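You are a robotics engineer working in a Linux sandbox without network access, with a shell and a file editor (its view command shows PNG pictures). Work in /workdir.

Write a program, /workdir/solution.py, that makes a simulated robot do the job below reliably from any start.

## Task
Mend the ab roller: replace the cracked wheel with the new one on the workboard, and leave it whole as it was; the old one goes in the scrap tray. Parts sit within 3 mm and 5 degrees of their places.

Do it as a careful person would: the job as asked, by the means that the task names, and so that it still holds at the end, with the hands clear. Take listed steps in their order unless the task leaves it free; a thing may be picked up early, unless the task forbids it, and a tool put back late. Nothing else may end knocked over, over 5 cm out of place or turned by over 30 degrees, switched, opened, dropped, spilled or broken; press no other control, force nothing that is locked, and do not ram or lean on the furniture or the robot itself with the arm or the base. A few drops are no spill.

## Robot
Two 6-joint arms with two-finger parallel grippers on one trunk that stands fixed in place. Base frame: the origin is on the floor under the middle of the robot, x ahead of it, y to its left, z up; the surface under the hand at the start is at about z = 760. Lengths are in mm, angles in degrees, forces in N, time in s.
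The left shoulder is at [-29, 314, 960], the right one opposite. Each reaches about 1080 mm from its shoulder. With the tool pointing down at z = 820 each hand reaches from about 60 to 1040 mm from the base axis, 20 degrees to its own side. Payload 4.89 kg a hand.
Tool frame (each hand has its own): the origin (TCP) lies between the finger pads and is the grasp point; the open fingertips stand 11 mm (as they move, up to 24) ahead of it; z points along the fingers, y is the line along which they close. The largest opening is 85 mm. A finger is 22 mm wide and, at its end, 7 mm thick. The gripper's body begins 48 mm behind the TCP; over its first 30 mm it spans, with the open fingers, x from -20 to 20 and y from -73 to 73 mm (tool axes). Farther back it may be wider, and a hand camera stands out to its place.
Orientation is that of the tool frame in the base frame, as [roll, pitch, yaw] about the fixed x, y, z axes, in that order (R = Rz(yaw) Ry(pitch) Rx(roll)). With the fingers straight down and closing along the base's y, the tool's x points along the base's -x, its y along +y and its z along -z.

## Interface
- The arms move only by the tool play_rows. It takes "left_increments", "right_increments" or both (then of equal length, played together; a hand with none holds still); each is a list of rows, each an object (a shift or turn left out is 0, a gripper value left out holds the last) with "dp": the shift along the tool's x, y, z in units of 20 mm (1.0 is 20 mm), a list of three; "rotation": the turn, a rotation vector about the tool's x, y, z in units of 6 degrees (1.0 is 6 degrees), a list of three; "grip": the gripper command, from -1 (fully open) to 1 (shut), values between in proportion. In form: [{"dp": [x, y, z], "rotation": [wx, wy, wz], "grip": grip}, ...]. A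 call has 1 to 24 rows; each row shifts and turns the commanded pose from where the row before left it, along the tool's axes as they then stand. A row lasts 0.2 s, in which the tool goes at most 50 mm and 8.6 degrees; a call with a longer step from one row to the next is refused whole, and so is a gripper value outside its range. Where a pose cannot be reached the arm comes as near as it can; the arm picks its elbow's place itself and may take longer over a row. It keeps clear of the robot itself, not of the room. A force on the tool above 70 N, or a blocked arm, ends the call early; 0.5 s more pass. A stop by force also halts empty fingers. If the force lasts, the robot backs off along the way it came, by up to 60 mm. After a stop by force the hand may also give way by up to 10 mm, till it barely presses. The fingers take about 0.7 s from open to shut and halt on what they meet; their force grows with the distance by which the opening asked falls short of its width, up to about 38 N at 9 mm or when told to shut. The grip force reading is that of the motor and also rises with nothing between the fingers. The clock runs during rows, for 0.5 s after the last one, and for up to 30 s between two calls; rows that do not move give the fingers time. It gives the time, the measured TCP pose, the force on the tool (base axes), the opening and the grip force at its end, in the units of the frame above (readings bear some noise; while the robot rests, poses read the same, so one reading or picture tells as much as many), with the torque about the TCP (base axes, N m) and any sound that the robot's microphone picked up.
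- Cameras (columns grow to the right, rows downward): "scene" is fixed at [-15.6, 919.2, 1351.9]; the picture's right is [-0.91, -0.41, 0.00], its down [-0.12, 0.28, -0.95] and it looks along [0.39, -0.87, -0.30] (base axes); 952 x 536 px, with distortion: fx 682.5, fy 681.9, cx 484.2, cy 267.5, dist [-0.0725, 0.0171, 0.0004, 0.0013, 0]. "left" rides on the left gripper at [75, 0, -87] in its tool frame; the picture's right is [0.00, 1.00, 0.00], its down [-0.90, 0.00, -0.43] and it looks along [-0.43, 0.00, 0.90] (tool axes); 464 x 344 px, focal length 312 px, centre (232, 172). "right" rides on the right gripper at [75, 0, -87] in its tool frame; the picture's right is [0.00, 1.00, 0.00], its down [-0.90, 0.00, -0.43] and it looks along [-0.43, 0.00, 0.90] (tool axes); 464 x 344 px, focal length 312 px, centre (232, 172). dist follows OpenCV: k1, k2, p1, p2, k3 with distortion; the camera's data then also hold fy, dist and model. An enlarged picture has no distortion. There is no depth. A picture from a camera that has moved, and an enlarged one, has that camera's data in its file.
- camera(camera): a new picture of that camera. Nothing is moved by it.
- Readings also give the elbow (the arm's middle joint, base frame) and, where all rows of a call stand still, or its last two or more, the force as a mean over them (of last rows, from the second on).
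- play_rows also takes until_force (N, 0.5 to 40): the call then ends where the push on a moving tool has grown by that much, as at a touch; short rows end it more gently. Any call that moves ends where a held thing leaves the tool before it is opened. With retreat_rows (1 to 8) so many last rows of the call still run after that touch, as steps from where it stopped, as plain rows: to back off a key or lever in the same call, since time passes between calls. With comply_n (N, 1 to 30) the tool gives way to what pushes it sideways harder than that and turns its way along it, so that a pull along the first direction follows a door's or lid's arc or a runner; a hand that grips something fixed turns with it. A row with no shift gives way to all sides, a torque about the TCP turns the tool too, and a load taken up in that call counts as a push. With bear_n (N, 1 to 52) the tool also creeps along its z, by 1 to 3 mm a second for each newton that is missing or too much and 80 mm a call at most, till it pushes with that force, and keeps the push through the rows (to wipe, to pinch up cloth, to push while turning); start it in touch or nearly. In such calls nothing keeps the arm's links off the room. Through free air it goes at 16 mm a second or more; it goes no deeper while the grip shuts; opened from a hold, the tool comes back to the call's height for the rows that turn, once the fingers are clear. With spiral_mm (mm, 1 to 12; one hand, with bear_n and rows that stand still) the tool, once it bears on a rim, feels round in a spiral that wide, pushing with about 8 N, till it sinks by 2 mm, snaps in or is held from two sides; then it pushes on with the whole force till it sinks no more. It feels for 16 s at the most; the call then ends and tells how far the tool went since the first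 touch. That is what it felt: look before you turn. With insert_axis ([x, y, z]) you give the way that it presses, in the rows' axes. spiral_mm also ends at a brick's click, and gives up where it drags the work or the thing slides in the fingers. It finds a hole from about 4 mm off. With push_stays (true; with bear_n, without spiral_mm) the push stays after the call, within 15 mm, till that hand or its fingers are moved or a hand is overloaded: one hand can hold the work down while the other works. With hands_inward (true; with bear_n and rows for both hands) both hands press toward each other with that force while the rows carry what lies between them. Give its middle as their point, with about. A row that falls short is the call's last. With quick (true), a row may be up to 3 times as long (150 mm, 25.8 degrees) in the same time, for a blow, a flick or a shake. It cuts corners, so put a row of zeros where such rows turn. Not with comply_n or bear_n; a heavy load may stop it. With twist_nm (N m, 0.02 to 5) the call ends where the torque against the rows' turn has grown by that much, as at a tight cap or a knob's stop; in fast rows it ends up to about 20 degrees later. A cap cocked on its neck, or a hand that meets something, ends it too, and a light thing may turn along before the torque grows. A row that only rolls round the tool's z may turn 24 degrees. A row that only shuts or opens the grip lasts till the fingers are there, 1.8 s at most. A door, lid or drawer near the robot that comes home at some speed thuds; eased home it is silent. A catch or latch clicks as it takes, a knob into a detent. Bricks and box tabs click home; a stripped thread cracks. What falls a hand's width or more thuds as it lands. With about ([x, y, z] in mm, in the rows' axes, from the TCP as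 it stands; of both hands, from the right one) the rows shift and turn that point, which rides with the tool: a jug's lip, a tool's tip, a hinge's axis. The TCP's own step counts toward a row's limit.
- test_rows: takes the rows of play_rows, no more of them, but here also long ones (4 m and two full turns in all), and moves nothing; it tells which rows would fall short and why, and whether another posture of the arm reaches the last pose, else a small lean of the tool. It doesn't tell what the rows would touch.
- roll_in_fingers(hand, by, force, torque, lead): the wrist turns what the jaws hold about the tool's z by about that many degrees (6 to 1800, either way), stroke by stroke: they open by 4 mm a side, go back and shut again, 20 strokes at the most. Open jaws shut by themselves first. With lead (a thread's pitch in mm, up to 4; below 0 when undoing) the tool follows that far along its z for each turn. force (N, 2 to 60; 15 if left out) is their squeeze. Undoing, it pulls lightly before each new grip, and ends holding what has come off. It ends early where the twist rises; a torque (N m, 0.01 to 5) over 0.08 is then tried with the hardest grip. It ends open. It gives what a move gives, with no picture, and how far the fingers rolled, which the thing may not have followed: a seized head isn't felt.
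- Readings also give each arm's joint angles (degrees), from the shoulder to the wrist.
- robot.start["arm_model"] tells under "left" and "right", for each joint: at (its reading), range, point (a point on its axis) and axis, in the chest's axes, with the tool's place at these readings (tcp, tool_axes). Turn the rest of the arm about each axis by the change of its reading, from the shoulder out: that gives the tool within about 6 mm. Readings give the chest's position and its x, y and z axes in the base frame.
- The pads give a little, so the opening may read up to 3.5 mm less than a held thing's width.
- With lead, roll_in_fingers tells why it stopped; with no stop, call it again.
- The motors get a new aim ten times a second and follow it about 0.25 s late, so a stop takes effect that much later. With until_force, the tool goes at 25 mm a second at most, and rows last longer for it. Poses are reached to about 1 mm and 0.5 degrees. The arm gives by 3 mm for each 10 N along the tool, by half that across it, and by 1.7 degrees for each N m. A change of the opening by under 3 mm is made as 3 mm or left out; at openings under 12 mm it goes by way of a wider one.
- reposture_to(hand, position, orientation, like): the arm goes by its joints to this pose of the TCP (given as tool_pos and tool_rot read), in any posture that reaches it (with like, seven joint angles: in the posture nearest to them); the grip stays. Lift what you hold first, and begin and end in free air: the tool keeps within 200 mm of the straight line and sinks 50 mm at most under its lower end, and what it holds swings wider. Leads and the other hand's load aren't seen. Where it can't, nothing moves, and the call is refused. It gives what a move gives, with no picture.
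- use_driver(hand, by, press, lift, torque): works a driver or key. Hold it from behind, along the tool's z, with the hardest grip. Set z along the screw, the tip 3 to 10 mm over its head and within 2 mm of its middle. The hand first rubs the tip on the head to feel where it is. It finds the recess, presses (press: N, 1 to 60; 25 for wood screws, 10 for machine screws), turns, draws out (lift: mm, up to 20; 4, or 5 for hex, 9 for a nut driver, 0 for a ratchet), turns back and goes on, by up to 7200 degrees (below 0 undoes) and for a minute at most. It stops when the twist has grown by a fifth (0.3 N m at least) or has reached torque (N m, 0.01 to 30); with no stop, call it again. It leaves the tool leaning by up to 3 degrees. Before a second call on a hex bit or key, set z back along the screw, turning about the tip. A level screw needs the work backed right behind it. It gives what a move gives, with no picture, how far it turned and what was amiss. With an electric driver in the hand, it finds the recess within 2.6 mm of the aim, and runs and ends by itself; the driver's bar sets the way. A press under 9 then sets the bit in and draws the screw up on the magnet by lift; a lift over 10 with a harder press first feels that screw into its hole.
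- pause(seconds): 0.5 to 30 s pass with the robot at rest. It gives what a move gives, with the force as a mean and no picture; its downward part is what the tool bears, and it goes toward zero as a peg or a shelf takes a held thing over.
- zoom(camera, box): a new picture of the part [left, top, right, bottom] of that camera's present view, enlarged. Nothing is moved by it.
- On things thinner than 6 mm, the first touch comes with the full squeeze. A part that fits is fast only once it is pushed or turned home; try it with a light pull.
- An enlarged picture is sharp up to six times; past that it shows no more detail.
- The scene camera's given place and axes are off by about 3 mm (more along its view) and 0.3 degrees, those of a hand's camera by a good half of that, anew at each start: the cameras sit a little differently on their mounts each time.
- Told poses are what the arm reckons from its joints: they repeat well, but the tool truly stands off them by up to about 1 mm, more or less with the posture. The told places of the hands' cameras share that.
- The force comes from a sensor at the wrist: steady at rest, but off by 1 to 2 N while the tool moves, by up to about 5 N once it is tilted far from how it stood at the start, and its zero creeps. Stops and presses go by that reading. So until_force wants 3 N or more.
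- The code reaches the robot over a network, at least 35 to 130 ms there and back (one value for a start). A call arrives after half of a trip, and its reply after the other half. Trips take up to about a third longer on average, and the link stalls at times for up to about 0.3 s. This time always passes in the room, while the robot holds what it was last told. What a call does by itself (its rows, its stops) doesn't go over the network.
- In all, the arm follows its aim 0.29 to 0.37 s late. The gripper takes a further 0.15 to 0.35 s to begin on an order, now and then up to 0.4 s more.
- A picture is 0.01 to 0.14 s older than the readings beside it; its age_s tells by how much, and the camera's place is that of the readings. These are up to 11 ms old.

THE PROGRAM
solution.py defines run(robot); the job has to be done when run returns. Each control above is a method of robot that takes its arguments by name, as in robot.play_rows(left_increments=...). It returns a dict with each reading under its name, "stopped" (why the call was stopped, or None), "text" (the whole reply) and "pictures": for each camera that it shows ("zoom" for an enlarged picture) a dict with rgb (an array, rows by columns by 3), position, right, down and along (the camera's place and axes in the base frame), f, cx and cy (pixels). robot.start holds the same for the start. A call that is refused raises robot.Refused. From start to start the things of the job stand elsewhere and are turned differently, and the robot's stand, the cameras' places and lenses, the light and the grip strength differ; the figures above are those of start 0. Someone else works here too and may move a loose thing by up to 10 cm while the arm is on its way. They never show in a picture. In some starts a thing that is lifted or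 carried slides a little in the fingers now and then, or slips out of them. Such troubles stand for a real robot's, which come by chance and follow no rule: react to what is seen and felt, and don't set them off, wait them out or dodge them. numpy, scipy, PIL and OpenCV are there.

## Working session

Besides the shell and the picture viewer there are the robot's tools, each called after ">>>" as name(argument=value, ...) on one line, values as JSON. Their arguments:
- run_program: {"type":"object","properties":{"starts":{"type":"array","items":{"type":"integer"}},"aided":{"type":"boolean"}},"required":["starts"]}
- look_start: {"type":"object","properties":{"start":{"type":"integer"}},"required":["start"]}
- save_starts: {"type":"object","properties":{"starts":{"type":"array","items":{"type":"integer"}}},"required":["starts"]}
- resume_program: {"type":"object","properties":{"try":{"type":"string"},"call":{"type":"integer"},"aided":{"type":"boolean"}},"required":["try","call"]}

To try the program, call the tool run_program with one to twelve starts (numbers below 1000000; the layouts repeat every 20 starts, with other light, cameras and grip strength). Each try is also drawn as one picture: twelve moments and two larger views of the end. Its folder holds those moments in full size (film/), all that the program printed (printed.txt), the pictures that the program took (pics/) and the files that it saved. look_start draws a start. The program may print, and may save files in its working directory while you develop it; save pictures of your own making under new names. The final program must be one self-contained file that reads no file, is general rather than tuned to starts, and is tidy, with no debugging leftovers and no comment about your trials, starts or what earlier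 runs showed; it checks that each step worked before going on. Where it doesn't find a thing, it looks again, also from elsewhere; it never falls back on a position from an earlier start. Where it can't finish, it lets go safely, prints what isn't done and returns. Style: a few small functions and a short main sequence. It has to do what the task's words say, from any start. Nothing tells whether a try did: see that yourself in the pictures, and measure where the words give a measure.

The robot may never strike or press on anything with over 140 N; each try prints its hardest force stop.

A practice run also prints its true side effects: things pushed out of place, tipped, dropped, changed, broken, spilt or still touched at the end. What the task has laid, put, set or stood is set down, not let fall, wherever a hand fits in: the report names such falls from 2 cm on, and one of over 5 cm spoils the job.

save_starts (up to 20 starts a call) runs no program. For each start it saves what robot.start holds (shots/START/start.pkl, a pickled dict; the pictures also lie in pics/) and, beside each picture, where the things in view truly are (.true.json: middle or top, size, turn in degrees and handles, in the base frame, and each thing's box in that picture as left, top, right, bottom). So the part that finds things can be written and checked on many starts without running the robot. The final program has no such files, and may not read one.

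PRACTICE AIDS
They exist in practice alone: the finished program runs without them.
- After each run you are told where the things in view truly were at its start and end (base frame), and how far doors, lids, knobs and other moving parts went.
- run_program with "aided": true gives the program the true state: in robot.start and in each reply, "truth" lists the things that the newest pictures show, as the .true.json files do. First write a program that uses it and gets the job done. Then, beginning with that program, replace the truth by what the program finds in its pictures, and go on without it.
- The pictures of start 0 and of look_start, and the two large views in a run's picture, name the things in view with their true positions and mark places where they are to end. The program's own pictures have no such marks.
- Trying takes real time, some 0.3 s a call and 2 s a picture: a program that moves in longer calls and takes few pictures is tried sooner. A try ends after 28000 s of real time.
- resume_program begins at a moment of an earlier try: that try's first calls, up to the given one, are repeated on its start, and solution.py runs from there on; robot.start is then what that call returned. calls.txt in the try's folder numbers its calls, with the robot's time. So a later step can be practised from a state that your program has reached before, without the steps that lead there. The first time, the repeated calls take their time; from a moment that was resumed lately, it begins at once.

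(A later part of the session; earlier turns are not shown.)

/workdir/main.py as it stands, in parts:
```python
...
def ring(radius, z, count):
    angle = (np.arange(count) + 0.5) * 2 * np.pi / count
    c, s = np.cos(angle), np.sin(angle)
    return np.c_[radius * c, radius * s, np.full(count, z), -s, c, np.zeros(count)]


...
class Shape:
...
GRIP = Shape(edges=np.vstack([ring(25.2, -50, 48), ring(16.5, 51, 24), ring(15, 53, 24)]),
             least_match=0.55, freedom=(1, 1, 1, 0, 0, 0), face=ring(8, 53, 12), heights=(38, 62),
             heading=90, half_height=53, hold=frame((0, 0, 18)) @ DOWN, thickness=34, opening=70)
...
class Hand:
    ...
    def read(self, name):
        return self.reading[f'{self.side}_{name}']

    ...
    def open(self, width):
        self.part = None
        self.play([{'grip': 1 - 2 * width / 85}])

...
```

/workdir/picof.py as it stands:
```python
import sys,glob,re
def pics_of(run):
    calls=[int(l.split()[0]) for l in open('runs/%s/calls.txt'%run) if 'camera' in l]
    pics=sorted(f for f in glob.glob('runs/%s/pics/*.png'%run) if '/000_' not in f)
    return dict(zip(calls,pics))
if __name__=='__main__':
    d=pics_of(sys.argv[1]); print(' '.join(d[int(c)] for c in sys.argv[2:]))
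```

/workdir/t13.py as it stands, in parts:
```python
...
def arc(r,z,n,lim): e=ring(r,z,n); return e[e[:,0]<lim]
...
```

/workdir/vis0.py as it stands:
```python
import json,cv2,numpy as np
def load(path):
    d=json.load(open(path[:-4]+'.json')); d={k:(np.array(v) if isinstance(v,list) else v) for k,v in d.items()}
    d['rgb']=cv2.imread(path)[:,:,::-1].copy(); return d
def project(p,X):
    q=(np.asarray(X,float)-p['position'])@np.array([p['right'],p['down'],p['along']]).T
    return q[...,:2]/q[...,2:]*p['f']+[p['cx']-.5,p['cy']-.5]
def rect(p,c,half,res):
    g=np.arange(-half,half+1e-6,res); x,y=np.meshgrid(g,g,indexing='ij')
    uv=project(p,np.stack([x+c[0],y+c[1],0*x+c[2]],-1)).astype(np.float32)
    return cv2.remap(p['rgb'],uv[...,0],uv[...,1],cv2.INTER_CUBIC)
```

```bash
cd /workdir; ls; cmp main.py solution.py && echo same; cat main.py
```

```text
aided1.py
aided2.py
c1.py
c2.py
c3.py
c4.py
c5.py
dev_drop.py
dev_tail.py
ds.py
e2.py
eng.py
exp1.py
h0.pkl
h1.pkl
held.pkl
held.py
lib_head.py
main.py
main2.py
main_v1.py
main_v2.py
main_v3.py
mont.py
o0.txt
o1.txt
picof.py
pics
runs
shots
solution.py
start0
t1.py
t10.py
t11.py
t12.py
t13.py
t14.py
t14b.py
t15.py
t2.py
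t3.py
t4.py
t5.py
t6.py
t7.py
t8.py
t9.py
tab.py
tray_items.pkl
v1.py
vis0.py
same
"""Mend the ab roller: swap its cracked wheel for the new one and scrap the old one.

The right hand does the work and sees with its own camera, by fitting edge models of the
parts to its pictures. The left hand holds the roller down while the top grip is pulled
off. Lengths are in mm, angles in degrees, forces in N; poses are 4x4 in the base frame.
"""
from contextlib import suppress
from dataclasses import dataclass, replace

import cv2
import numpy as np
from numpy.linalg import inv, norm
from scipy.spatial.transform import Rotation

TABLE = 760
OVERVIEW = TABLE + 450                      # height from which a hand looks round, clear of everything
LEFT_REST = (380, 420, OVERVIEW)
SURVEY = [(x, y) for x in (560, 760, 360) for y in (-330, -80, 170, -580)]      # viewpoints over the table
NEARBY = [(0, 0), (0, -130), (0, 130), (-130, 0), (130, 0), (0, -300), (0, 300)]    # and round a place
HAND_CORNERS = [(0, 0, 0), (0, 60, -60), (0, -60, -60), (0, 0, -130), (75, 0, -87)]
TIP_OVER_WHEEL, GRIP_OVER_WHEEL = 60, 69    # above the middle of the roller's upper wheel
TIP_OVER_BOARD = 215
TRAY_WIDTH, TRAY_RIM, TRAY_FLOOR = 180, 34, 4
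HEAVY = 3.1                                 # more than any one part weighs, less than a part and the axle
ATTEMPTS = 7
RANDOM = np.random.default_rng(0)


class Setback(Exception):
    """A step did not work."""


# ---- Poses ----

def frame(place=(0, 0, 0), turn=(0, 0, 0)):
    """Pose(s) from a place and a rotation vector."""
    place, turn = np.broadcast_arrays(np.asarray(place, float), np.asarray(turn, float))
    pose = np.tile(np.eye(4), place.shape[:-1] + (1, 1))
    pose[..., :3, :3] = Rotation.from_rotvec(turn.copy(), degrees=True).as_matrix()
    pose[..., :3, 3] = place
    return pose


def place_of(pose):
    return pose[..., :3, 3]


def turn_of(pose):
    return Rotation.from_matrix(pose[:3, :3]).as_rotvec(degrees=True)


def yaw_of(pose):
    return np.degrees(np.arctan2(pose[1, 0], pose[0, 0]))


def is_level(pose, within=10):
    return pose[..., 2, 2] > np.cos(np.radians(within))


def raised(pose, by):
    return frame((0, 0, by)) @ pose


def at_height(pose, z):
    return raised(pose, z - pose[2, 3])


def spun(pose, by):
    return pose @ frame(turn=np.multiply.outer(by, (0, 0, 1)))


def upright(place, yaw):
    return frame(place, (0, 0, yaw))


def levelled(pose):
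    """The pose without a tilt so small that it is only noise."""
    return upright(place_of(pose), yaw_of(pose)) if is_level(pose, 3) else pose


def apart(a, b):
    """The level distance between two poses."""
    return norm((place_of(a) - place_of(b))[..., :2], axis=-1)


DOWN = frame(turn=(0, 180, 0))


# ---- Parts: edges are rows of a point and a direction, about the part's middle ----

def ring(radius, z, count):
    angle = (np.arange(count) + 0.5) * 2 * np.pi / count
    c, s = np.cos(angle), np.sin(angle)
    return np.c_[radius * c, radius * s, np.full(count, z), -s, c, np.zeros(count)]


def spokes(start, end, width, z):
    spoke = [(x, y, z, 1, 0, 0) for x in np.linspace(start, end, 6) for y in (-width / 2, width / 2)]
    turns = frame(turn=[(0, 0, angle) for angle in range(0, 360, 60)])[:, :3, :3]
    return (np.reshape(spoke, (-1, 3)) @ turns).reshape(-1, 6)


def leanings(tilt, count):
    return tilt * ring(1, 0, count)[:, :3]


@dataclass
class Shape:
    edges: np.ndarray
    least_match: float
    freedom: tuple                  # the shifts and turns that a fit may vary
    face: np.ndarray = None         # where its colour shows
    postures: tuple = ((0, 0, 0),)  # the turns in which it is searched for
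    spins: tuple = (0,)             # the turns about its axis that are then told apart
    heights: tuple = None           # how high over the board it may be when it is off the axle
    heading: float = -90            # the yaw at which the hand works on it
    half_height: float = 0
    hold: np.ndarray = None         # the pose of the tool that grasps it
    thickness: float = 0            # between the fingers
    opening: float = 85


WHEEL = Shape(edges=np.vstack([ring(73.8, 10.5, 30), ring(66, 13, 60), ring(61, 13, 60), ring(60.8, -12.5, 60),
                               ring(18.8, 15, 36), ring(10.4, 15, 24), spokes(22, 56, 5.6, 11)]),
              least_match=0.65, freedom=(1, 1, 1, 1, 1, 1), face=ring(63.5, 13, 40), spins=range(-30, 30),
              heights=(0, 90), half_height=15, hold=frame((42, 0, 14)) @ DOWN, thickness=6, opening=22)
LEANING_WHEEL = replace(WHEEL, postures=[(0, 0, 0), *leanings(25, 6), *leanings(50, 10)])
GRIP = Shape(edges=np.vstack([ring(25.2, -50, 48), ring(16.5, 51, 24), ring(15, 53, 24)]),
             least_match=0.55, freedom=(1, 1, 1, 0, 0, 0), face=ring(8, 53, 12), heights=(38, 62),
             heading=90, half_height=53, hold=frame((0, 0, 18)) @ DOWN, thickness=34, opening=70)
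HELD_GRIP = replace(GRIP, edges=GRIP.edges[(GRIP.edges[:, 2] < 0) | (GRIP.edges[:, 0] < -7)],
                    freedom=(1, 1, 1, 1, 1, 0))
AXLE_TIP = Shape(edges=np.vstack([ring(8.2, 0.4, 36), ring(10, -2.4, 36)]),
                 least_match=0.9, freedom=(1, 1, 0, 0, 0, 0))


@dataclass(eq=False)
class Part:
    name: str
    shape: Shape = None
    colour: str = None
    parking: tuple = None       # how far ahead of and beside the axle it waits to go back on
    pose: np.ndarray = None     # where it was last seen or held
    seat: np.ndarray = None     # where it belongs on the axle


def above(part):
    """The tool's pose from which it goes straight in to grasp the part."""
    return part.pose @ frame((0, 0, 35 + part.shape.half_height)) @ part.shape.hold


# ---- Seeing ----

class View:
    """One picture, as a field of edge directions that a shape's edges can be matched with."""

    def __init__(self, picture):
        self.rgb, self.eye = picture['rgb'], np.array(picture['position'], float)
        lens = [[picture['f'], 0, picture['cx'] - 0.5], [0, picture['f'], picture['cy'] - 0.5], [0, 0, 1]]
        self.lens = np.array(lens) @ np.array([picture['right'], picture['down'], picture['along']])
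        image = cv2.GaussianBlur(np.sqrt(self.rgb.astype(np.float32)), (0, 0), 0.7)
        slope = cv2.Sobel(image, -1, 1, 0) + 1j * cv2.Sobel(image, -1, 0, 1)
        field = (slope ** 2).sum(2) / (cv2.GaussianBlur((abs(slope) ** 2).sum(2), (0, 0), 2) + 0.5)
        field = np.dstack([field.real, field.imag]).astype(np.float32)
        self.fields = {blur: cv2.GaussianBlur(field, (0, 0), blur) for blur in (4, 2, 1, 0.5)}

    def project(self, edges, poses):
        """Pixels and picture directions of the edges, for each pose."""
        turn = self.lens @ poses[:, :3, :3]
        point = turn @ edges[:, :3].T + ((place_of(poses) - self.eye) @ self.lens.T)[:, :, None]
        along = turn @ edges[:, 3:].T
        u, v = (point[:, :2] / point[:, 2:]).astype(np.float32).swapaxes(0, 1)
        return u, v, along[:, 0] - u * along[:, 2], along[:, 1] - v * along[:, 2]

    def match(self, edges, poses, blur):
        """How well the picture's edges run along the given ones, for each pose."""
        scores = []
        for first in range(0, len(poses), 500):
            u, v, du, dv = self.project(edges, poses[first:first + 500])
            seen = cv2.remap(self.fields[blur], u, v, cv2.INTER_LINEAR)
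            agree = seen[..., 0] * (dv * dv - du * du) - 2 * seen[..., 1] * du * dv
            scores.append((agree / (du * du + dv * dv + 1e-9)).mean(1))
        sights = self.eye - place_of(poses)
        facing = (sights * poses[:, :3, 2]).sum(1) > 0.45 * norm(sights, axis=1)
        return np.concatenate(scores) * facing      # seen edge-on, a ring would match any straight line

    def colour(self, shape, pose):
        u, v, _, _ = self.project(shape.face, pose[None])
        red, _, blue = cv2.remap(self.rgb, u, v, cv2.INTER_NEAREST)[0].T + 1.0
        ratio = np.percentile(blue / red, 70)
        return 'blue' if ratio > 1.6 else 'red' if ratio < 0.55 else 'grey'

    def on_plane(self, pixels, z):
        """The places at a height that the pixels show."""
        rays = np.c_[pixels, np.ones(len(pixels))] @ inv(self.lens).T
        return self.eye + rays * (z - self.eye[2]) / rays[:, 2:]

    def red_square(self, width, z):
        """The middle of a red outline that is a square of that width at that height, or None."""
        red, green, _ = np.moveaxis(cv2.GaussianBlur(self.rgb, (0, 0), 0.7) + 4.0, 2, 0)
        for outline in cv2.findContours(np.uint8(green < 0.62 * red), cv2.RETR_EXTERNAL, cv2.CHAIN_APPROX_NONE)[0]:
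            hull = cv2.convexHull(np.float32(self.on_plane(outline[:, 0], z)[:, :2]))
            middle, sides, _ = cv2.minAreaRect(hull)
            if width - 10 < min(sides) and max(sides) < width + 20 and cv2.contourArea(hull) > 0.88 * np.prod(sides):
                return frame((*middle, z))
        return None

    def refine(self, shape, guesses, spread, blurs=(2, 1, 0.5)):
        """The best pose near any of the guesses (cross-entropy method), or None if it fits badly."""
        fits = []
        for guess in guesses:
            mean, scatter = np.zeros(6), np.diag(spread) * shape.freedom
            for blur in np.repeat(blurs, 5):
                tries = mean + RANDOM.standard_normal((300, len(scatter))) @ scatter
                scores = self.match(shape.edges, guess @ frame(tries[:, :3], tries[:, 3:]), blur)
                best = tries[np.argsort(scores)[-30:]]
                mean, scatter = best.mean(0), (best - mean) / np.sqrt(len(best))
            fits.append(guess @ frame(mean[:3], mean[3:]))
        scores = self.match(shape.edges, np.array(fits), 0.5)
        return fits[scores.argmax()] if scores.max() >= shape.least_match else None

    def best_spin(self, shape, pose, blur):
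        turned = spun(pose, shape.spins)
        return turned[self.match(shape.edges, turned, blur).argmax()]

    def search(self, shape, colour, low, high, allowed, last=None):
        """The best pose of such a part between two heights, among those that are allowed, or None."""
        pixels = np.mgrid[:self.rgb.shape[1]:4, :self.rgb.shape[0]:4].reshape(2, -1).T
        places = np.vstack([self.on_plane(pixels, z) for z in np.arange(low, high, 10)])
        poses, found = upright(places[allowed(frame(places))], shape.heading), []
        if not len(poses):
            return None
        postures = frame(turn=shape.postures)
        scores = np.array([self.match(shape.edges[::3], poses @ posture, 2) for posture in postures])
        poses, scores = poses @ postures[scores.argmax(0)], scores.max(0)
        sights = place_of(poses) - self.eye
        directions = sights / norm(sights, axis=1)[:, None]
        for _ in range(6):
            peak = scores.argmax()
            scores[norm(directions - directions[peak], axis=1) < 0.06] = -np.inf
            guesses = frame(np.outer((-0.08, 0, 0.08), sights[peak])) @ self.best_spin(shape, poses[peak], 2)
            found.append(self.refine(shape, guesses, (3, 3, 5, 4, 4, 2)))
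        found = [(pose, 0) for pose in found if pose is not None and low - 10 < pose[2, 3] < high + 10]
        if last is not None:        # most likely it is still where it was
            found.append((self.refine(shape, [last], (3, 3, 3, 1, 1, 1)), 0.3))
        rated = [(self.match(shape.edges, pose[None], 0.5)[0] + bonus, pose) for pose, bonus in found
                 if pose is not None and allowed(pose) and self.colour(shape, pose) == colour]
        if not rated:
            return None
        _, best = max(rated, key=lambda entry: entry[0])
        return self.refine(shape, [self.best_spin(shape, best, 1)], (1, 1, 2, 1, 1, 1), (1, 0.5))


# ---- Moving ----

class Hand:
    def __init__(self, robot, side):
        self.robot, self.side, self.reading = robot, side, robot.start
        self.part = self.grasp = None       # what it carries, and that part's pose in the tool frame
        self.tare = 0                       # the weight that it reads when empty

    def read(self, name):
        return self.reading[f'{self.side}_{name}']

    @property
    def pose(self):
        turn = Rotation.from_euler('xyz', self.read('tool_rot'), degrees=True)
        return frame(self.read('tool_pos'), turn.as_rotvec(degrees=True))

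    def play(self, rows, **options):
        """Play the rows, keep track of the carried part, and tell whether the rows were stopped."""
        for first in range(0, len(rows), 24):
            try:
                self.reading = self.robot.play_rows(**{f'{self.side}_increments': rows[first:first + 24]}, **options)
            except self.robot.Refused as refusal:
                raise Setback(f'a move was refused ({refusal})') from refusal
            if self.part:
                self.part.pose = self.pose @ self.grasp
                if not self.holds(self.part):
                    self.part = None
                    raise Setback('it slipped out of the fingers')
            if self.reading['stopped']:
                return True
        return False

    def rows_to(self, goal, step):
        """A straight way to the goal, on which the wrist never turns through its back."""
        start, end = (np.r_[place_of(pose), turn_of(pose @ DOWN)] for pose in (self.pose, goal))
        shift, turn = norm((end - start).reshape(2, 3), axis=1)
        if shift < 0.8 and turn < 0.8:
            return []
        count = int(max(shift / step, turn / 8)) + 1
        way = np.linspace(start, end, count + 1)
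        poses = frame(way[:, :3], way[:, 3:]) @ DOWN
        return [{'dp': (place_of(row) / 20).tolist(), 'rotation': (turn_of(row) / 6).tolist()}
                for row in inv(poses[:-1]) @ poses[1:]]

    def move(self, goal, step=40):
        if self.play(self.rows_to(goal, step)) or norm(place_of(self.pose) - place_of(goal)) > 15:
            raise Setback(self.reading['stopped'] or f'the {self.side} hand fell short')

    def touch(self, goal, force):
        """Go gently towards the goal and tell whether something was met."""
        return self.play(self.rows_to(goal, 5), until_force=force)

    def descend(self, goal):
        """Go gently to a goal that should be in free air."""
        if self.touch(goal, 8):
            raise Setback('something is in the way')

    def travel(self, goal, height):
        """Go up to the height, across, and down to the goal."""
        if self.pose[2, 3] < height - 5:
            self.move(at_height(self.pose, height))
        self.move(at_height(goal, max(height, goal[2, 3])))
        if goal[2, 3] < height - 2:
            self.descend(goal)

    def open(self, width):
        self.part = None
        self.play([{'grip': 1 - 2 * width / 85}])

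    def weigh(self):
        self.play([{}] * 3)
        return -self.read('ft_force')[2]

    def overladen(self):
        """Does more hang on the hand than the one part?"""
        return self.weigh() - self.tare > HEAVY

    def look(self):
        return View(self.robot.camera(camera=self.side)['pictures'][self.side])

    def holds(self, part):
        return 0.7 < self.read('gripper_width') / part.shape.thickness < 1.4

    def check_grasp(self, part):
        """See how the part sits in the fingers now: it may have slid, drooped or gone."""
        shape = HELD_GRIP if part.shape is GRIP else part.shape
        guesses = [raised(part.pose, -slide) for slide in range(0, shape.half_height + 1, 5)]
        pose = self.look().refine(shape, guesses, (3, 1.5, 3, 0.3, 3, 1), (4, 2, 1, 0.5))
        if pose is None or not self.holds(part):
            raise Setback('it is not properly in the fingers')
        part.pose, self.part, self.grasp = pose, part, inv(self.pose) @ pose


# ---- The job ----

class Mender:
    def __init__(self, robot):
        self.right, self.left = Hand(robot, 'right'), Hand(robot, 'left')
        self.grip, self.good = Part('grip', GRIP, 'grey', (105, 155)), Part('good wheel', WHEEL, 'blue', (0, 290))
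        self.cracked, self.new = Part('cracked wheel', WHEEL, 'grey'), Part('new wheel', WHEEL, 'blue')
        self.tray = Part('scrap tray')
        self.tip = None             # the top of the axle

    @property
    def board(self):
        return self.tip[2, 3] - TIP_OVER_BOARD

    @property
    def clear(self):
        """The height at which the empty hand travels."""
        return self.tip[2, 3] + 115

    def views_round(self, pose, heading):
        return [upright((pose[0, 3] + x, pose[1, 3] + y, self.clear), heading) @ frame((-25, 0, 0)) @ DOWN
                for x, y in NEARBY]

    def search_from(self, viewpoints, part, spot):
        """Look from one viewpoint after another till spot(view) gives the part's pose."""
        for viewpoint in viewpoints:
            with suppress(Setback):     # a view from as near as the arm gets will do
                self.right.travel(viewpoint, viewpoint[2, 3])
            pose = spot(self.right.look())
            if pose is not None:
                part.pose = levelled(pose)
                return
        raise Setback(f'the {part.name} is not to be seen')

    def survey(self):
        """Find the roller, the new wheel and the tray before anything is touched."""
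        self.left.travel(frame(LEFT_REST) @ DOWN, OVERVIEW)
        viewpoints = [upright((x, y, OVERVIEW), GRIP.heading) @ DOWN for x, y in SURVEY]
        for wheel, low, high in ((self.good, TABLE + 110, TABLE + 240), (self.new, TABLE + 15, TABLE + 85)):
            self.search_from(viewpoints, wheel, lambda view: view.search(WHEEL, wheel.colour, low, high, is_level))
            viewpoints.sort(key=lambda viewpoint: apart(viewpoint, self.right.pose))
        self.tip = raised(self.good.pose, TIP_OVER_WHEEL)
        self.find(self.good, GRIP.heading)
        self.choose_spoke(self.good)
        self.tip = raised(self.good.pose, TIP_OVER_WHEEL)
        self.good.seat = self.good.pose
        self.new.seat = self.cracked.pose = raised(self.good.pose, -2 * WHEEL.half_height)
        self.grip.seat = self.grip.pose = upright(place_of(raised(self.good.pose, GRIP_OVER_WHEEL)), GRIP.heading)
        further_along_the_board = frame(2 * place_of(self.new.pose) - place_of(self.tip))
        self.find_tray(further_along_the_board)

    def find_tray(self, near):
        self.search_from(self.views_round(near, WHEEL.heading), self.tray,
                         lambda view: view.red_square(TRAY_WIDTH, self.board + TRAY_RIM))

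    def find(self, part, heading=None):
        """Find the part again, at or round the place where it was last."""
        last, (low, high) = part.pose, np.add(self.board, part.shape.heights)
        shape = LEANING_WHEEL if part.shape is WHEEL else part.shape

        def allowed(poses):
            places = place_of(poses)
            distinct = [norm(places - place_of(wheel.pose), axis=-1) > 20 for wheel in self.other_wheels(part)]
            supported = (places[..., 2] < high) | self.on_axle(poses)
            return np.all([apart(poses, last) < 450, supported, *distinct], axis=0)

        self.search_from(self.views_round(last, heading or shape.heading), part,
                         lambda view: view.search(shape, part.colour, low, low + 200, allowed, last))

    def other_wheels(self, part):
        wheels = (self.good, self.cracked, self.new) if part.shape is WHEEL else ()
        return [wheel for wheel in wheels if wheel is not part and wheel.pose is not None]

    def choose_spoke(self, wheel, rank=0):
        """Turn the wheel's frame to a spoke that is easy for the wrist and keeps the hand from the axle."""
        def effort(pose):
            room = min(apart(pose @ WHEEL.hold @ frame(HAND_CORNERS), self.tip).min(), 130)
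            return abs(yaw_of(pose) - WHEEL.heading) / 5 - (0 if self.on_axle(pose) else room)

        wheel.pose = sorted(spun(wheel.pose, range(0, 360, 60)), key=effort)[rank]

    def look_closely(self, part):
        """Measure the part from just above it, following it if it has shifted a little."""
        for _ in range(3):
            expected = part.pose
            self.right.descend(above(part))
            pose = self.right.look().refine(part.shape, [expected], (3, 3, 3, 1, 1, 1))
            if pose is None:
                break
            part.pose = levelled(pose)
            if apart(pose, expected) < 3:
                return
        raise Setback('it is not where it was')

    def on_axle(self, pose):
        return (apart(pose, self.tip) < 12) & (pose[..., 2, 3] > self.tip[2, 3] - 110)

    def aside(self, part):
        """A place to set the part down, on the roller's side that is away from the tray."""
        (ahead, beside), side = part.parking, np.sign(self.tip[1, 3] - self.tray.pose[1, 3])
        offset = (ahead, side * beside, part.shape.half_height + 5 - TIP_OVER_BOARD)
        return upright(place_of(self.tip) + offset, part.shape.heading)

    def in_tray(self, part):
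        for _ in range(2):      # the second look is from straight above the tray
            self.find_tray(self.tray.pose)
        height = self.board + TRAY_FLOOR + part.shape.half_height + 5
        return upright(place_of(at_height(self.tray.pose, height)), part.shape.heading)

    def on_seat(self, part):
        """The part's seat, centred under the axle's tip as seen from where the hand will thread it."""
        for gap in (8, 30, 55):
            entry = upright(place_of(raised(self.tip, part.shape.half_height + gap)), yaw_of(part.seat))
            self.right.travel(entry @ part.shape.hold, self.clear)
            guesses = self.tip @ frame([(0, 0, 0), (4, 4, 0), (4, -4, 0), (-4, 4, 0), (-4, -4, 0)])
            tip = self.right.look().refine(AXLE_TIP, guesses, (2, 2, 0, 0, 0, 0))
            if tip is not None:
                self.tip = tip
                break
        return upright((*place_of(self.tip)[:2], part.seat[2, 3]), yaw_of(part.seat))

    def take(self, part, attempt):
        """Find the part and grasp it; tell where it stood."""
        hand = self.right
        hand.open(part.shape.opening)
        if attempt and part is self.grip and self.on_axle(part.pose):
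            self.find(self.good, GRIP.heading)      # the spoke that the left hand presses may have turned
        self.find(part)
        if part.shape is WHEEL:
            self.choose_spoke(part, attempt // 2)
        hand.travel(above(part), self.clear)
        hand.tare = hand.weigh()
        self.look_closely(part)
        origin, goal = part.pose, part.pose @ part.shape.hold
        if hand.touch(goal, 8) and hand.pose[2, 3] > goal[2, 3] + 8:
            raise Setback('the fingers cannot get down to it')
        hand.open(0)
        if part is self.grip and self.on_axle(origin):
            self.pull_off()
        hand.check_grasp(part)
        return origin

    def pull_off(self):
        """Pull the grasped grip off the axle while the left fingertips press on a spoke."""
        right, left = self.right, self.left
        spoke = spun(self.good.pose, 60 * round((150 - yaw_of(self.good.pose)) / 60))
        press = spoke @ frame((48, 0, 12), (0, 0, 180)) @ frame(turn=(0, -40, 0)) @ DOWN @ frame((-11, 0, -24))
        standoff = spoke @ frame((60, 0, 80)) @ inv(spoke) @ press
        try:
            left.open(0)
            left.move(standoff)
            left.move(raised(press, 15), 20)
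            if not left.touch(raised(press, -12), 8):
                raise Setback('the left hand missed the spoke')
            right.play(right.rows_to(raised(right.pose, 30), 2.5))
            if right.weigh() - right.tare > 10 or not right.holds(self.grip):
                right.open(GRIP.opening)
                raise Setback('it does not come off')
            self.grip.pose = raised(self.grip.pose, 30)
        finally:
            left.move(standoff)
            left.move(frame(LEFT_REST) @ DOWN)

    def lift(self, part, height):
        """Lift the held part; off the axle in stages, as one that binds would draw the axle from its cup."""
        hand, threaded, distance = self.right, self.on_axle(part.pose), apart(part.pose, self.tip)
        overhang = 160 if any(self.on_axle(wheel.pose) for wheel in self.other_wheels(part)) else 110
        if not threaded and distance < overhang:        # draw it out from under the roller first
            outward = (place_of(part.pose) - place_of(self.tip))[:2] * (overhang / distance - 1)
            hand.move(frame((*outward, 20)) @ hand.pose, 5)
        start, rise = hand.pose, height - part.pose[2, 3]
        for stage in np.linspace(0, rise, 2 + int(abs(rise) / 27) * threaded)[1:]:
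            hand.move(raised(start, stage), 15)
            if threaded and hand.overladen():
                hand.touch(start, 15)
                hand.open(part.shape.opening)
                raise Setback('it binds on the axle')

    def put(self, part, target):
        """Carry the held part over the axle's height to the target, set it down and see that it is there."""
        hand, half = self.right, part.shape.half_height
        threading = self.on_axle(target)
        carry = self.tip[2, 3] + half + 40
        entry = self.tip[2, 3] + half + 8 if threading else target[2, 3] + 40
        self.lift(part, carry)
        hand.check_grasp(part)
        if hand.play(hand.rows_to(at_height(target, carry) @ inv(hand.grasp), 20)):
            raise Setback('something is in the way')
        for _ in range(2):
            hand.check_grasp(part)
            hand.descend(at_height(target, entry) @ inv(hand.grasp))
        self.lower(part, target, threading)
        if threading and part is self.grip:
            self.press_home()
        hand.open(part.shape.opening)
        hand.move(raised(hand.pose, 35 + half), 20)
        if threading:
            part.pose = target
        self.look_closely(part)
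        down = is_level(part.pose, 6) and part.pose[2, 3] < target[2, 3] + 3
        twisted = threading and abs(yaw_of(inv(target) @ part.pose)) > 2.5
        if apart(part.pose, target) > 10 or not down or twisted:
            raise Setback('it does not sit as it should')

    def lower(self, part, target, threading):
        """Lower the part till it rests; if it catches on the axle, feel for the way in."""
        hand = self.right
        for _ in range(3):
            touched = hand.touch(raised(hand.pose, target[2, 3] - 30 - part.pose[2, 3]), 5)
            hand.check_grasp(part)
            if touched and part.pose[2, 3] < target[2, 3] + 4:
                return
            if threading:
                hand.play([{}] * 2, bear_n=8, spiral_mm=4, insert_axis=(-hand.pose[2, :3]).tolist())
        raise Setback('it does not go down')

    def press_home(self):
        """Press the grip on; it is fast when a small lift takes the roller's weight along."""
        hand = self.right
        for _ in range(3):
            hand.play([{}] * 12, bear_n=50)
            pressed = hand.pose
            for _ in range(12):     # the arm has to relax before the tool rises
                hand.play(hand.rows_to(raised(hand.pose, 4), 2))
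                if hand.pose[2, 3] >= pressed[2, 3] + 2:
                    break
            fast = hand.overladen()
            hand.touch(raised(pressed, -15), 8)
            if fast:
                return
        hand.open(GRIP.opening)
        raise Setback('it does not snap on')

    def let_go(self, part, origin):
        """After a setback: put back or set down what is still held, open the fingers and rise."""
        hand = self.right
        with suppress(Setback):
            if hand.part:
                self.put(part, origin)
        with suppress(Setback):
            if hand.part:
                hand.touch(at_height(hand.pose, TABLE), 5)
        hand.open(part.shape.opening)
        hand.play(hand.rows_to(at_height(hand.pose, self.clear), 20))

    def transfer(self, part, destination):
        """Take the part to where destination(part) says, starting over after a setback."""
        for attempt in range(ATTEMPTS):
            origin = part.pose
            try:
                target = destination(part)
                origin = self.take(part, attempt)
                self.put(part, target)
                return
            except Setback as trouble:
                print(f'Setback with the {part.name}: {trouble}')
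                self.let_go(part, origin)
        raise Setback(f'gave up on the {part.name}')


def run(robot):
    job = Mender(robot)
    steps = [('take the grip off', job.grip, job.aside),
             ('take the good wheel off', job.good, job.aside),
             ('scrap the cracked wheel', job.cracked, job.in_tray),
             ('fit the new wheel', job.new, job.on_seat),
             ('refit the good wheel', job.good, job.on_seat),
             ('refit the grip', job.grip, job.on_seat)]
    try:
        job.survey()
        while steps:
            job.transfer(*steps[0][1:])
            steps.pop(0)
        job.right.play(job.right.rows_to(at_height(job.right.pose, OVERVIEW), 40))
        print('The ab roller is mended.')
    except Setback as trouble:
        print(f'Stopped: {trouble}. Not done: {", ".join(step[0] for step in steps)}.')
```

```bash
cd /workdir; cp main.py main_v4.py; cat held.py | head -80; cat t14.py | head -60; ls runs | tail -15
```

```text
import re,glob,os,pickle
from main import *
from picof import pics_of
from vis0 import load
def tool_of(p):
    y=p['right']; a=np.arctan2(.43,.9); z=np.cos(a)*p['along']-np.sin(a)*p['down']; x=np.cross(y,z)
    T=np.eye(4); T[:3,:3]=Rotation.from_matrix(np.c_[x,y,z]).as_matrix(); T[:3,3]=p['position']-T[:3,:3]@(75,0,-87); return T
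if __name__=='__main__':
    items=[]
    for d in sorted(glob.glob('runs/*')):
        run=os.path.basename(d)
        if not os.path.exists(d+'/log.txt'): continue
        try: pics=pics_of(run)
        except Exception: continue
        w=0; last=None
        for l in open(d+'/log.txt'):
            m=re.search(r'#\d+ r n.* w([\d.]+)',l)
            if m: w=float(m.group(1))
            m=re.match(r'\s+#(\d+) picture',l)
            if m: last=int(m.group(1))
            m=re.search(r'refine.*?\[([^\]]*)\] y(\S+) t(\S+) s(\S+) err \[([^\]]*)\] truth y(\S+) t(\S+)',l)
            if m and 30<w<37 and last in pics:
                c=np.array(m.group(1).split(),float)-np.array(m.group(5).split(),float)
                items.append((run,last,pics[last],c,float(m.group(7)),float(m.group(6))))
    P=pics_of('021_start105')
    for c in (28,39,41,44,47,57,60):
        T=tool_of(load(P[c])); items.append(('021_start105',c,P[c],place_of(T@inv(GRIP.hold)),0,-90))
    pickle.dump(items,open('held.pkl','wb')); print(len(items),len({i[0] for i in items}))
    for it in items:
        T=tool_of(load(it[2])); e=(inv(T@inv(GRIP.hold))@np.r_[it[3],1])[:3]
        if norm(e)>4.5 or it[4]>2 or abs(it[5]+90)>3: print(it[0],it[1],e.round(0),it[4],it[5],end=' ; ')
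import pickle,numpy as np
from numpy.linalg import norm
R=pickle.load(open('h0.pkl','rb'))+pickle.load(open('h1.pkl','rb'))
for name in R[0][2]:
    D={};T=[];F=[];bad=[];hits=[]
    for it,true,row in R:
        if it[4]>5: continue
        ok=[s for p,t,s in row[name] if norm((p-true)[:2])<5 and abs(p[2]-true[2])<9 and norm(t)<4]
        no=[s for p,t,s in row[name] if not(norm((p-true)[:2])<5 and abs(p[2]-true[2])<9 and norm(t)<4) and (norm(p-true)>12 or norm(t)>6) and norm(p[:2])<15]
        p,t,s=max(row[name],key=lambda r:r[2]-9*(norm(r[0]-true)>12)); D.setdefault(it[0],[]).append(p-true+np.cross(np.radians(t),(0,0,-53)))
        T.append(max(ok,default=0)); F.append(max(no,default=0)); hits.append(len(ok))
        if T[-1]<0.6 or T[-1]-F[-1]<0.12: bad.append('%s#%d %.2f/%.2f'%(it[0][4:],it[1],T[-1],F[-1]))
    T,F=np.array(T),np.array(F)
    print(name,len(T),'true pct',np.percentile(T,[0,1,5,50]).round(2),'false pct',np.percentile(F,[50,95,99,100]).round(2),'margin',np.percentile(T-F,[0,1,5,50]).round(2),'hits',np.bincount(hits))
    print('  ',*bad,sep=' ; ')
    e=np.vstack([np.array(v)-np.mean(v,0) for v in D.values()]); m=np.array([np.mean(v,0) for v in D.values()]); print('   scatter in a run',e.std(0).round(2),abs(e).max(0).round(1),'run means',m.mean(0).round(2),m.std(0).round(2))
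019_start50
020_start51
020_start52
020_start53
020_start54
021_start100
021_start101
021_start102
021_start103
021_start104
021_start105
021_start106
021_start107
021_start108
021_start109
```

```bash
cd /workdir; cat t13.py; python3 - <<'E'
import re
s=open('main.py').read()
old=s[s.index("HELD_GRIP = replace("):s.index("AXLE_TIP = Shape(")]
new='''HELD_GRIP = replace(GRIP, least_match=0.6,      # only the edges that the fingers and the grip itself leave in view
                    edges=np.vstack([arc(25.2, -50, 48, 17), arc(17.8, -47, 24, 0),
                                     arc(16.5, 51, 24, -7), arc(15, 53, 24, -7)]))
'''
s=s.replace(old,new)
s=s.replace('''def spokes(start''','''def arc(radius, z, count, x_limit):
    edges = ring(radius, z, count)
    return edges[edges[:, 0] < x_limit]


def spokes(start''')
open('main.py','w').write(s)
E
diff main_v4.py main.py; awk 'length>120' main.py; cp main.py solution.py; python3 -c "import solution"
```

```text
import sys,pickle
from main import *
from held import tool_of
from vis0 import load
items=pickle.load(open('held.pkl','rb')); half=int(sys.argv[1]); out=[]
def arc(r,z,n,lim): e=ring(r,z,n); return e[e[:,0]<lim]
def mk(*e,fr=(1,1,1,0,0,0)): return replace(HELD_GRIP,least_match=-9,freedom=fr,edges=np.vstack(e))
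V={'a':mk(arc(25.2,-50,48,17),arc(17.8,-47,24,0),arc(16.5,51,24,-7),arc(15,53,24,-7)),
   'b':mk(arc(25.2,-50,48,17),arc(17.8,-47,24,0),arc(16.5,51,48,-7),arc(15,53,48,-7)),
   'c':mk(arc(25.2,-50,48,17),arc(17.8,-47,24,0),arc(16.5,51,48,-7),arc(15,53,48,-7),fr=(1,1,1,1,1,0)),
   'old':replace(HELD_GRIP,least_match=-9)}
for it in items[half::2]:
    p=load(it[2]); v=View(p); E=tool_of(p)@inv(GRIP.hold); true=(inv(E)@np.r_[it[3],1])[:3]; row={}
    for name,S in V.items():
        fits=[v.refine(S,[raised(E,-s)],(3,1.5,3,.3,3,1),(4,2,1,.5)) for s in range(0,54,5)]
        row[name]=[(place_of(inv(E)@q),turn_of(inv(E)@q),v.match(S.edges,q[None],.5)[0]) for q in fits]
    out.append((it,true,row))
pickle.dump(out,open('h%d.pkl'%half,'wb'))
96a97,101
> def arc(radius, z, count, x_limit):
>     edges = ring(radius, z, count)
>     return edges[edges[:, 0] < x_limit]
> 
> 
131,132c136,138
< HELD_GRIP = replace(GRIP, edges=GRIP.edges[(GRIP.edges[:, 2] < 0) | (GRIP.edges[:, 0] < -7)],
<                     freedom=(1, 1, 1, 1, 1, 0))
---
> HELD_GRIP = replace(GRIP, least_match=0.6,      # only the edges that the fingers and the grip itself leave in view
>                     edges=np.vstack([arc(25.2, -50, 48, 17), arc(17.8, -47, 24, 0),
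>                                      arc(16.5, 51, 24, -7), arc(15, 53, 24, -7)]))
```

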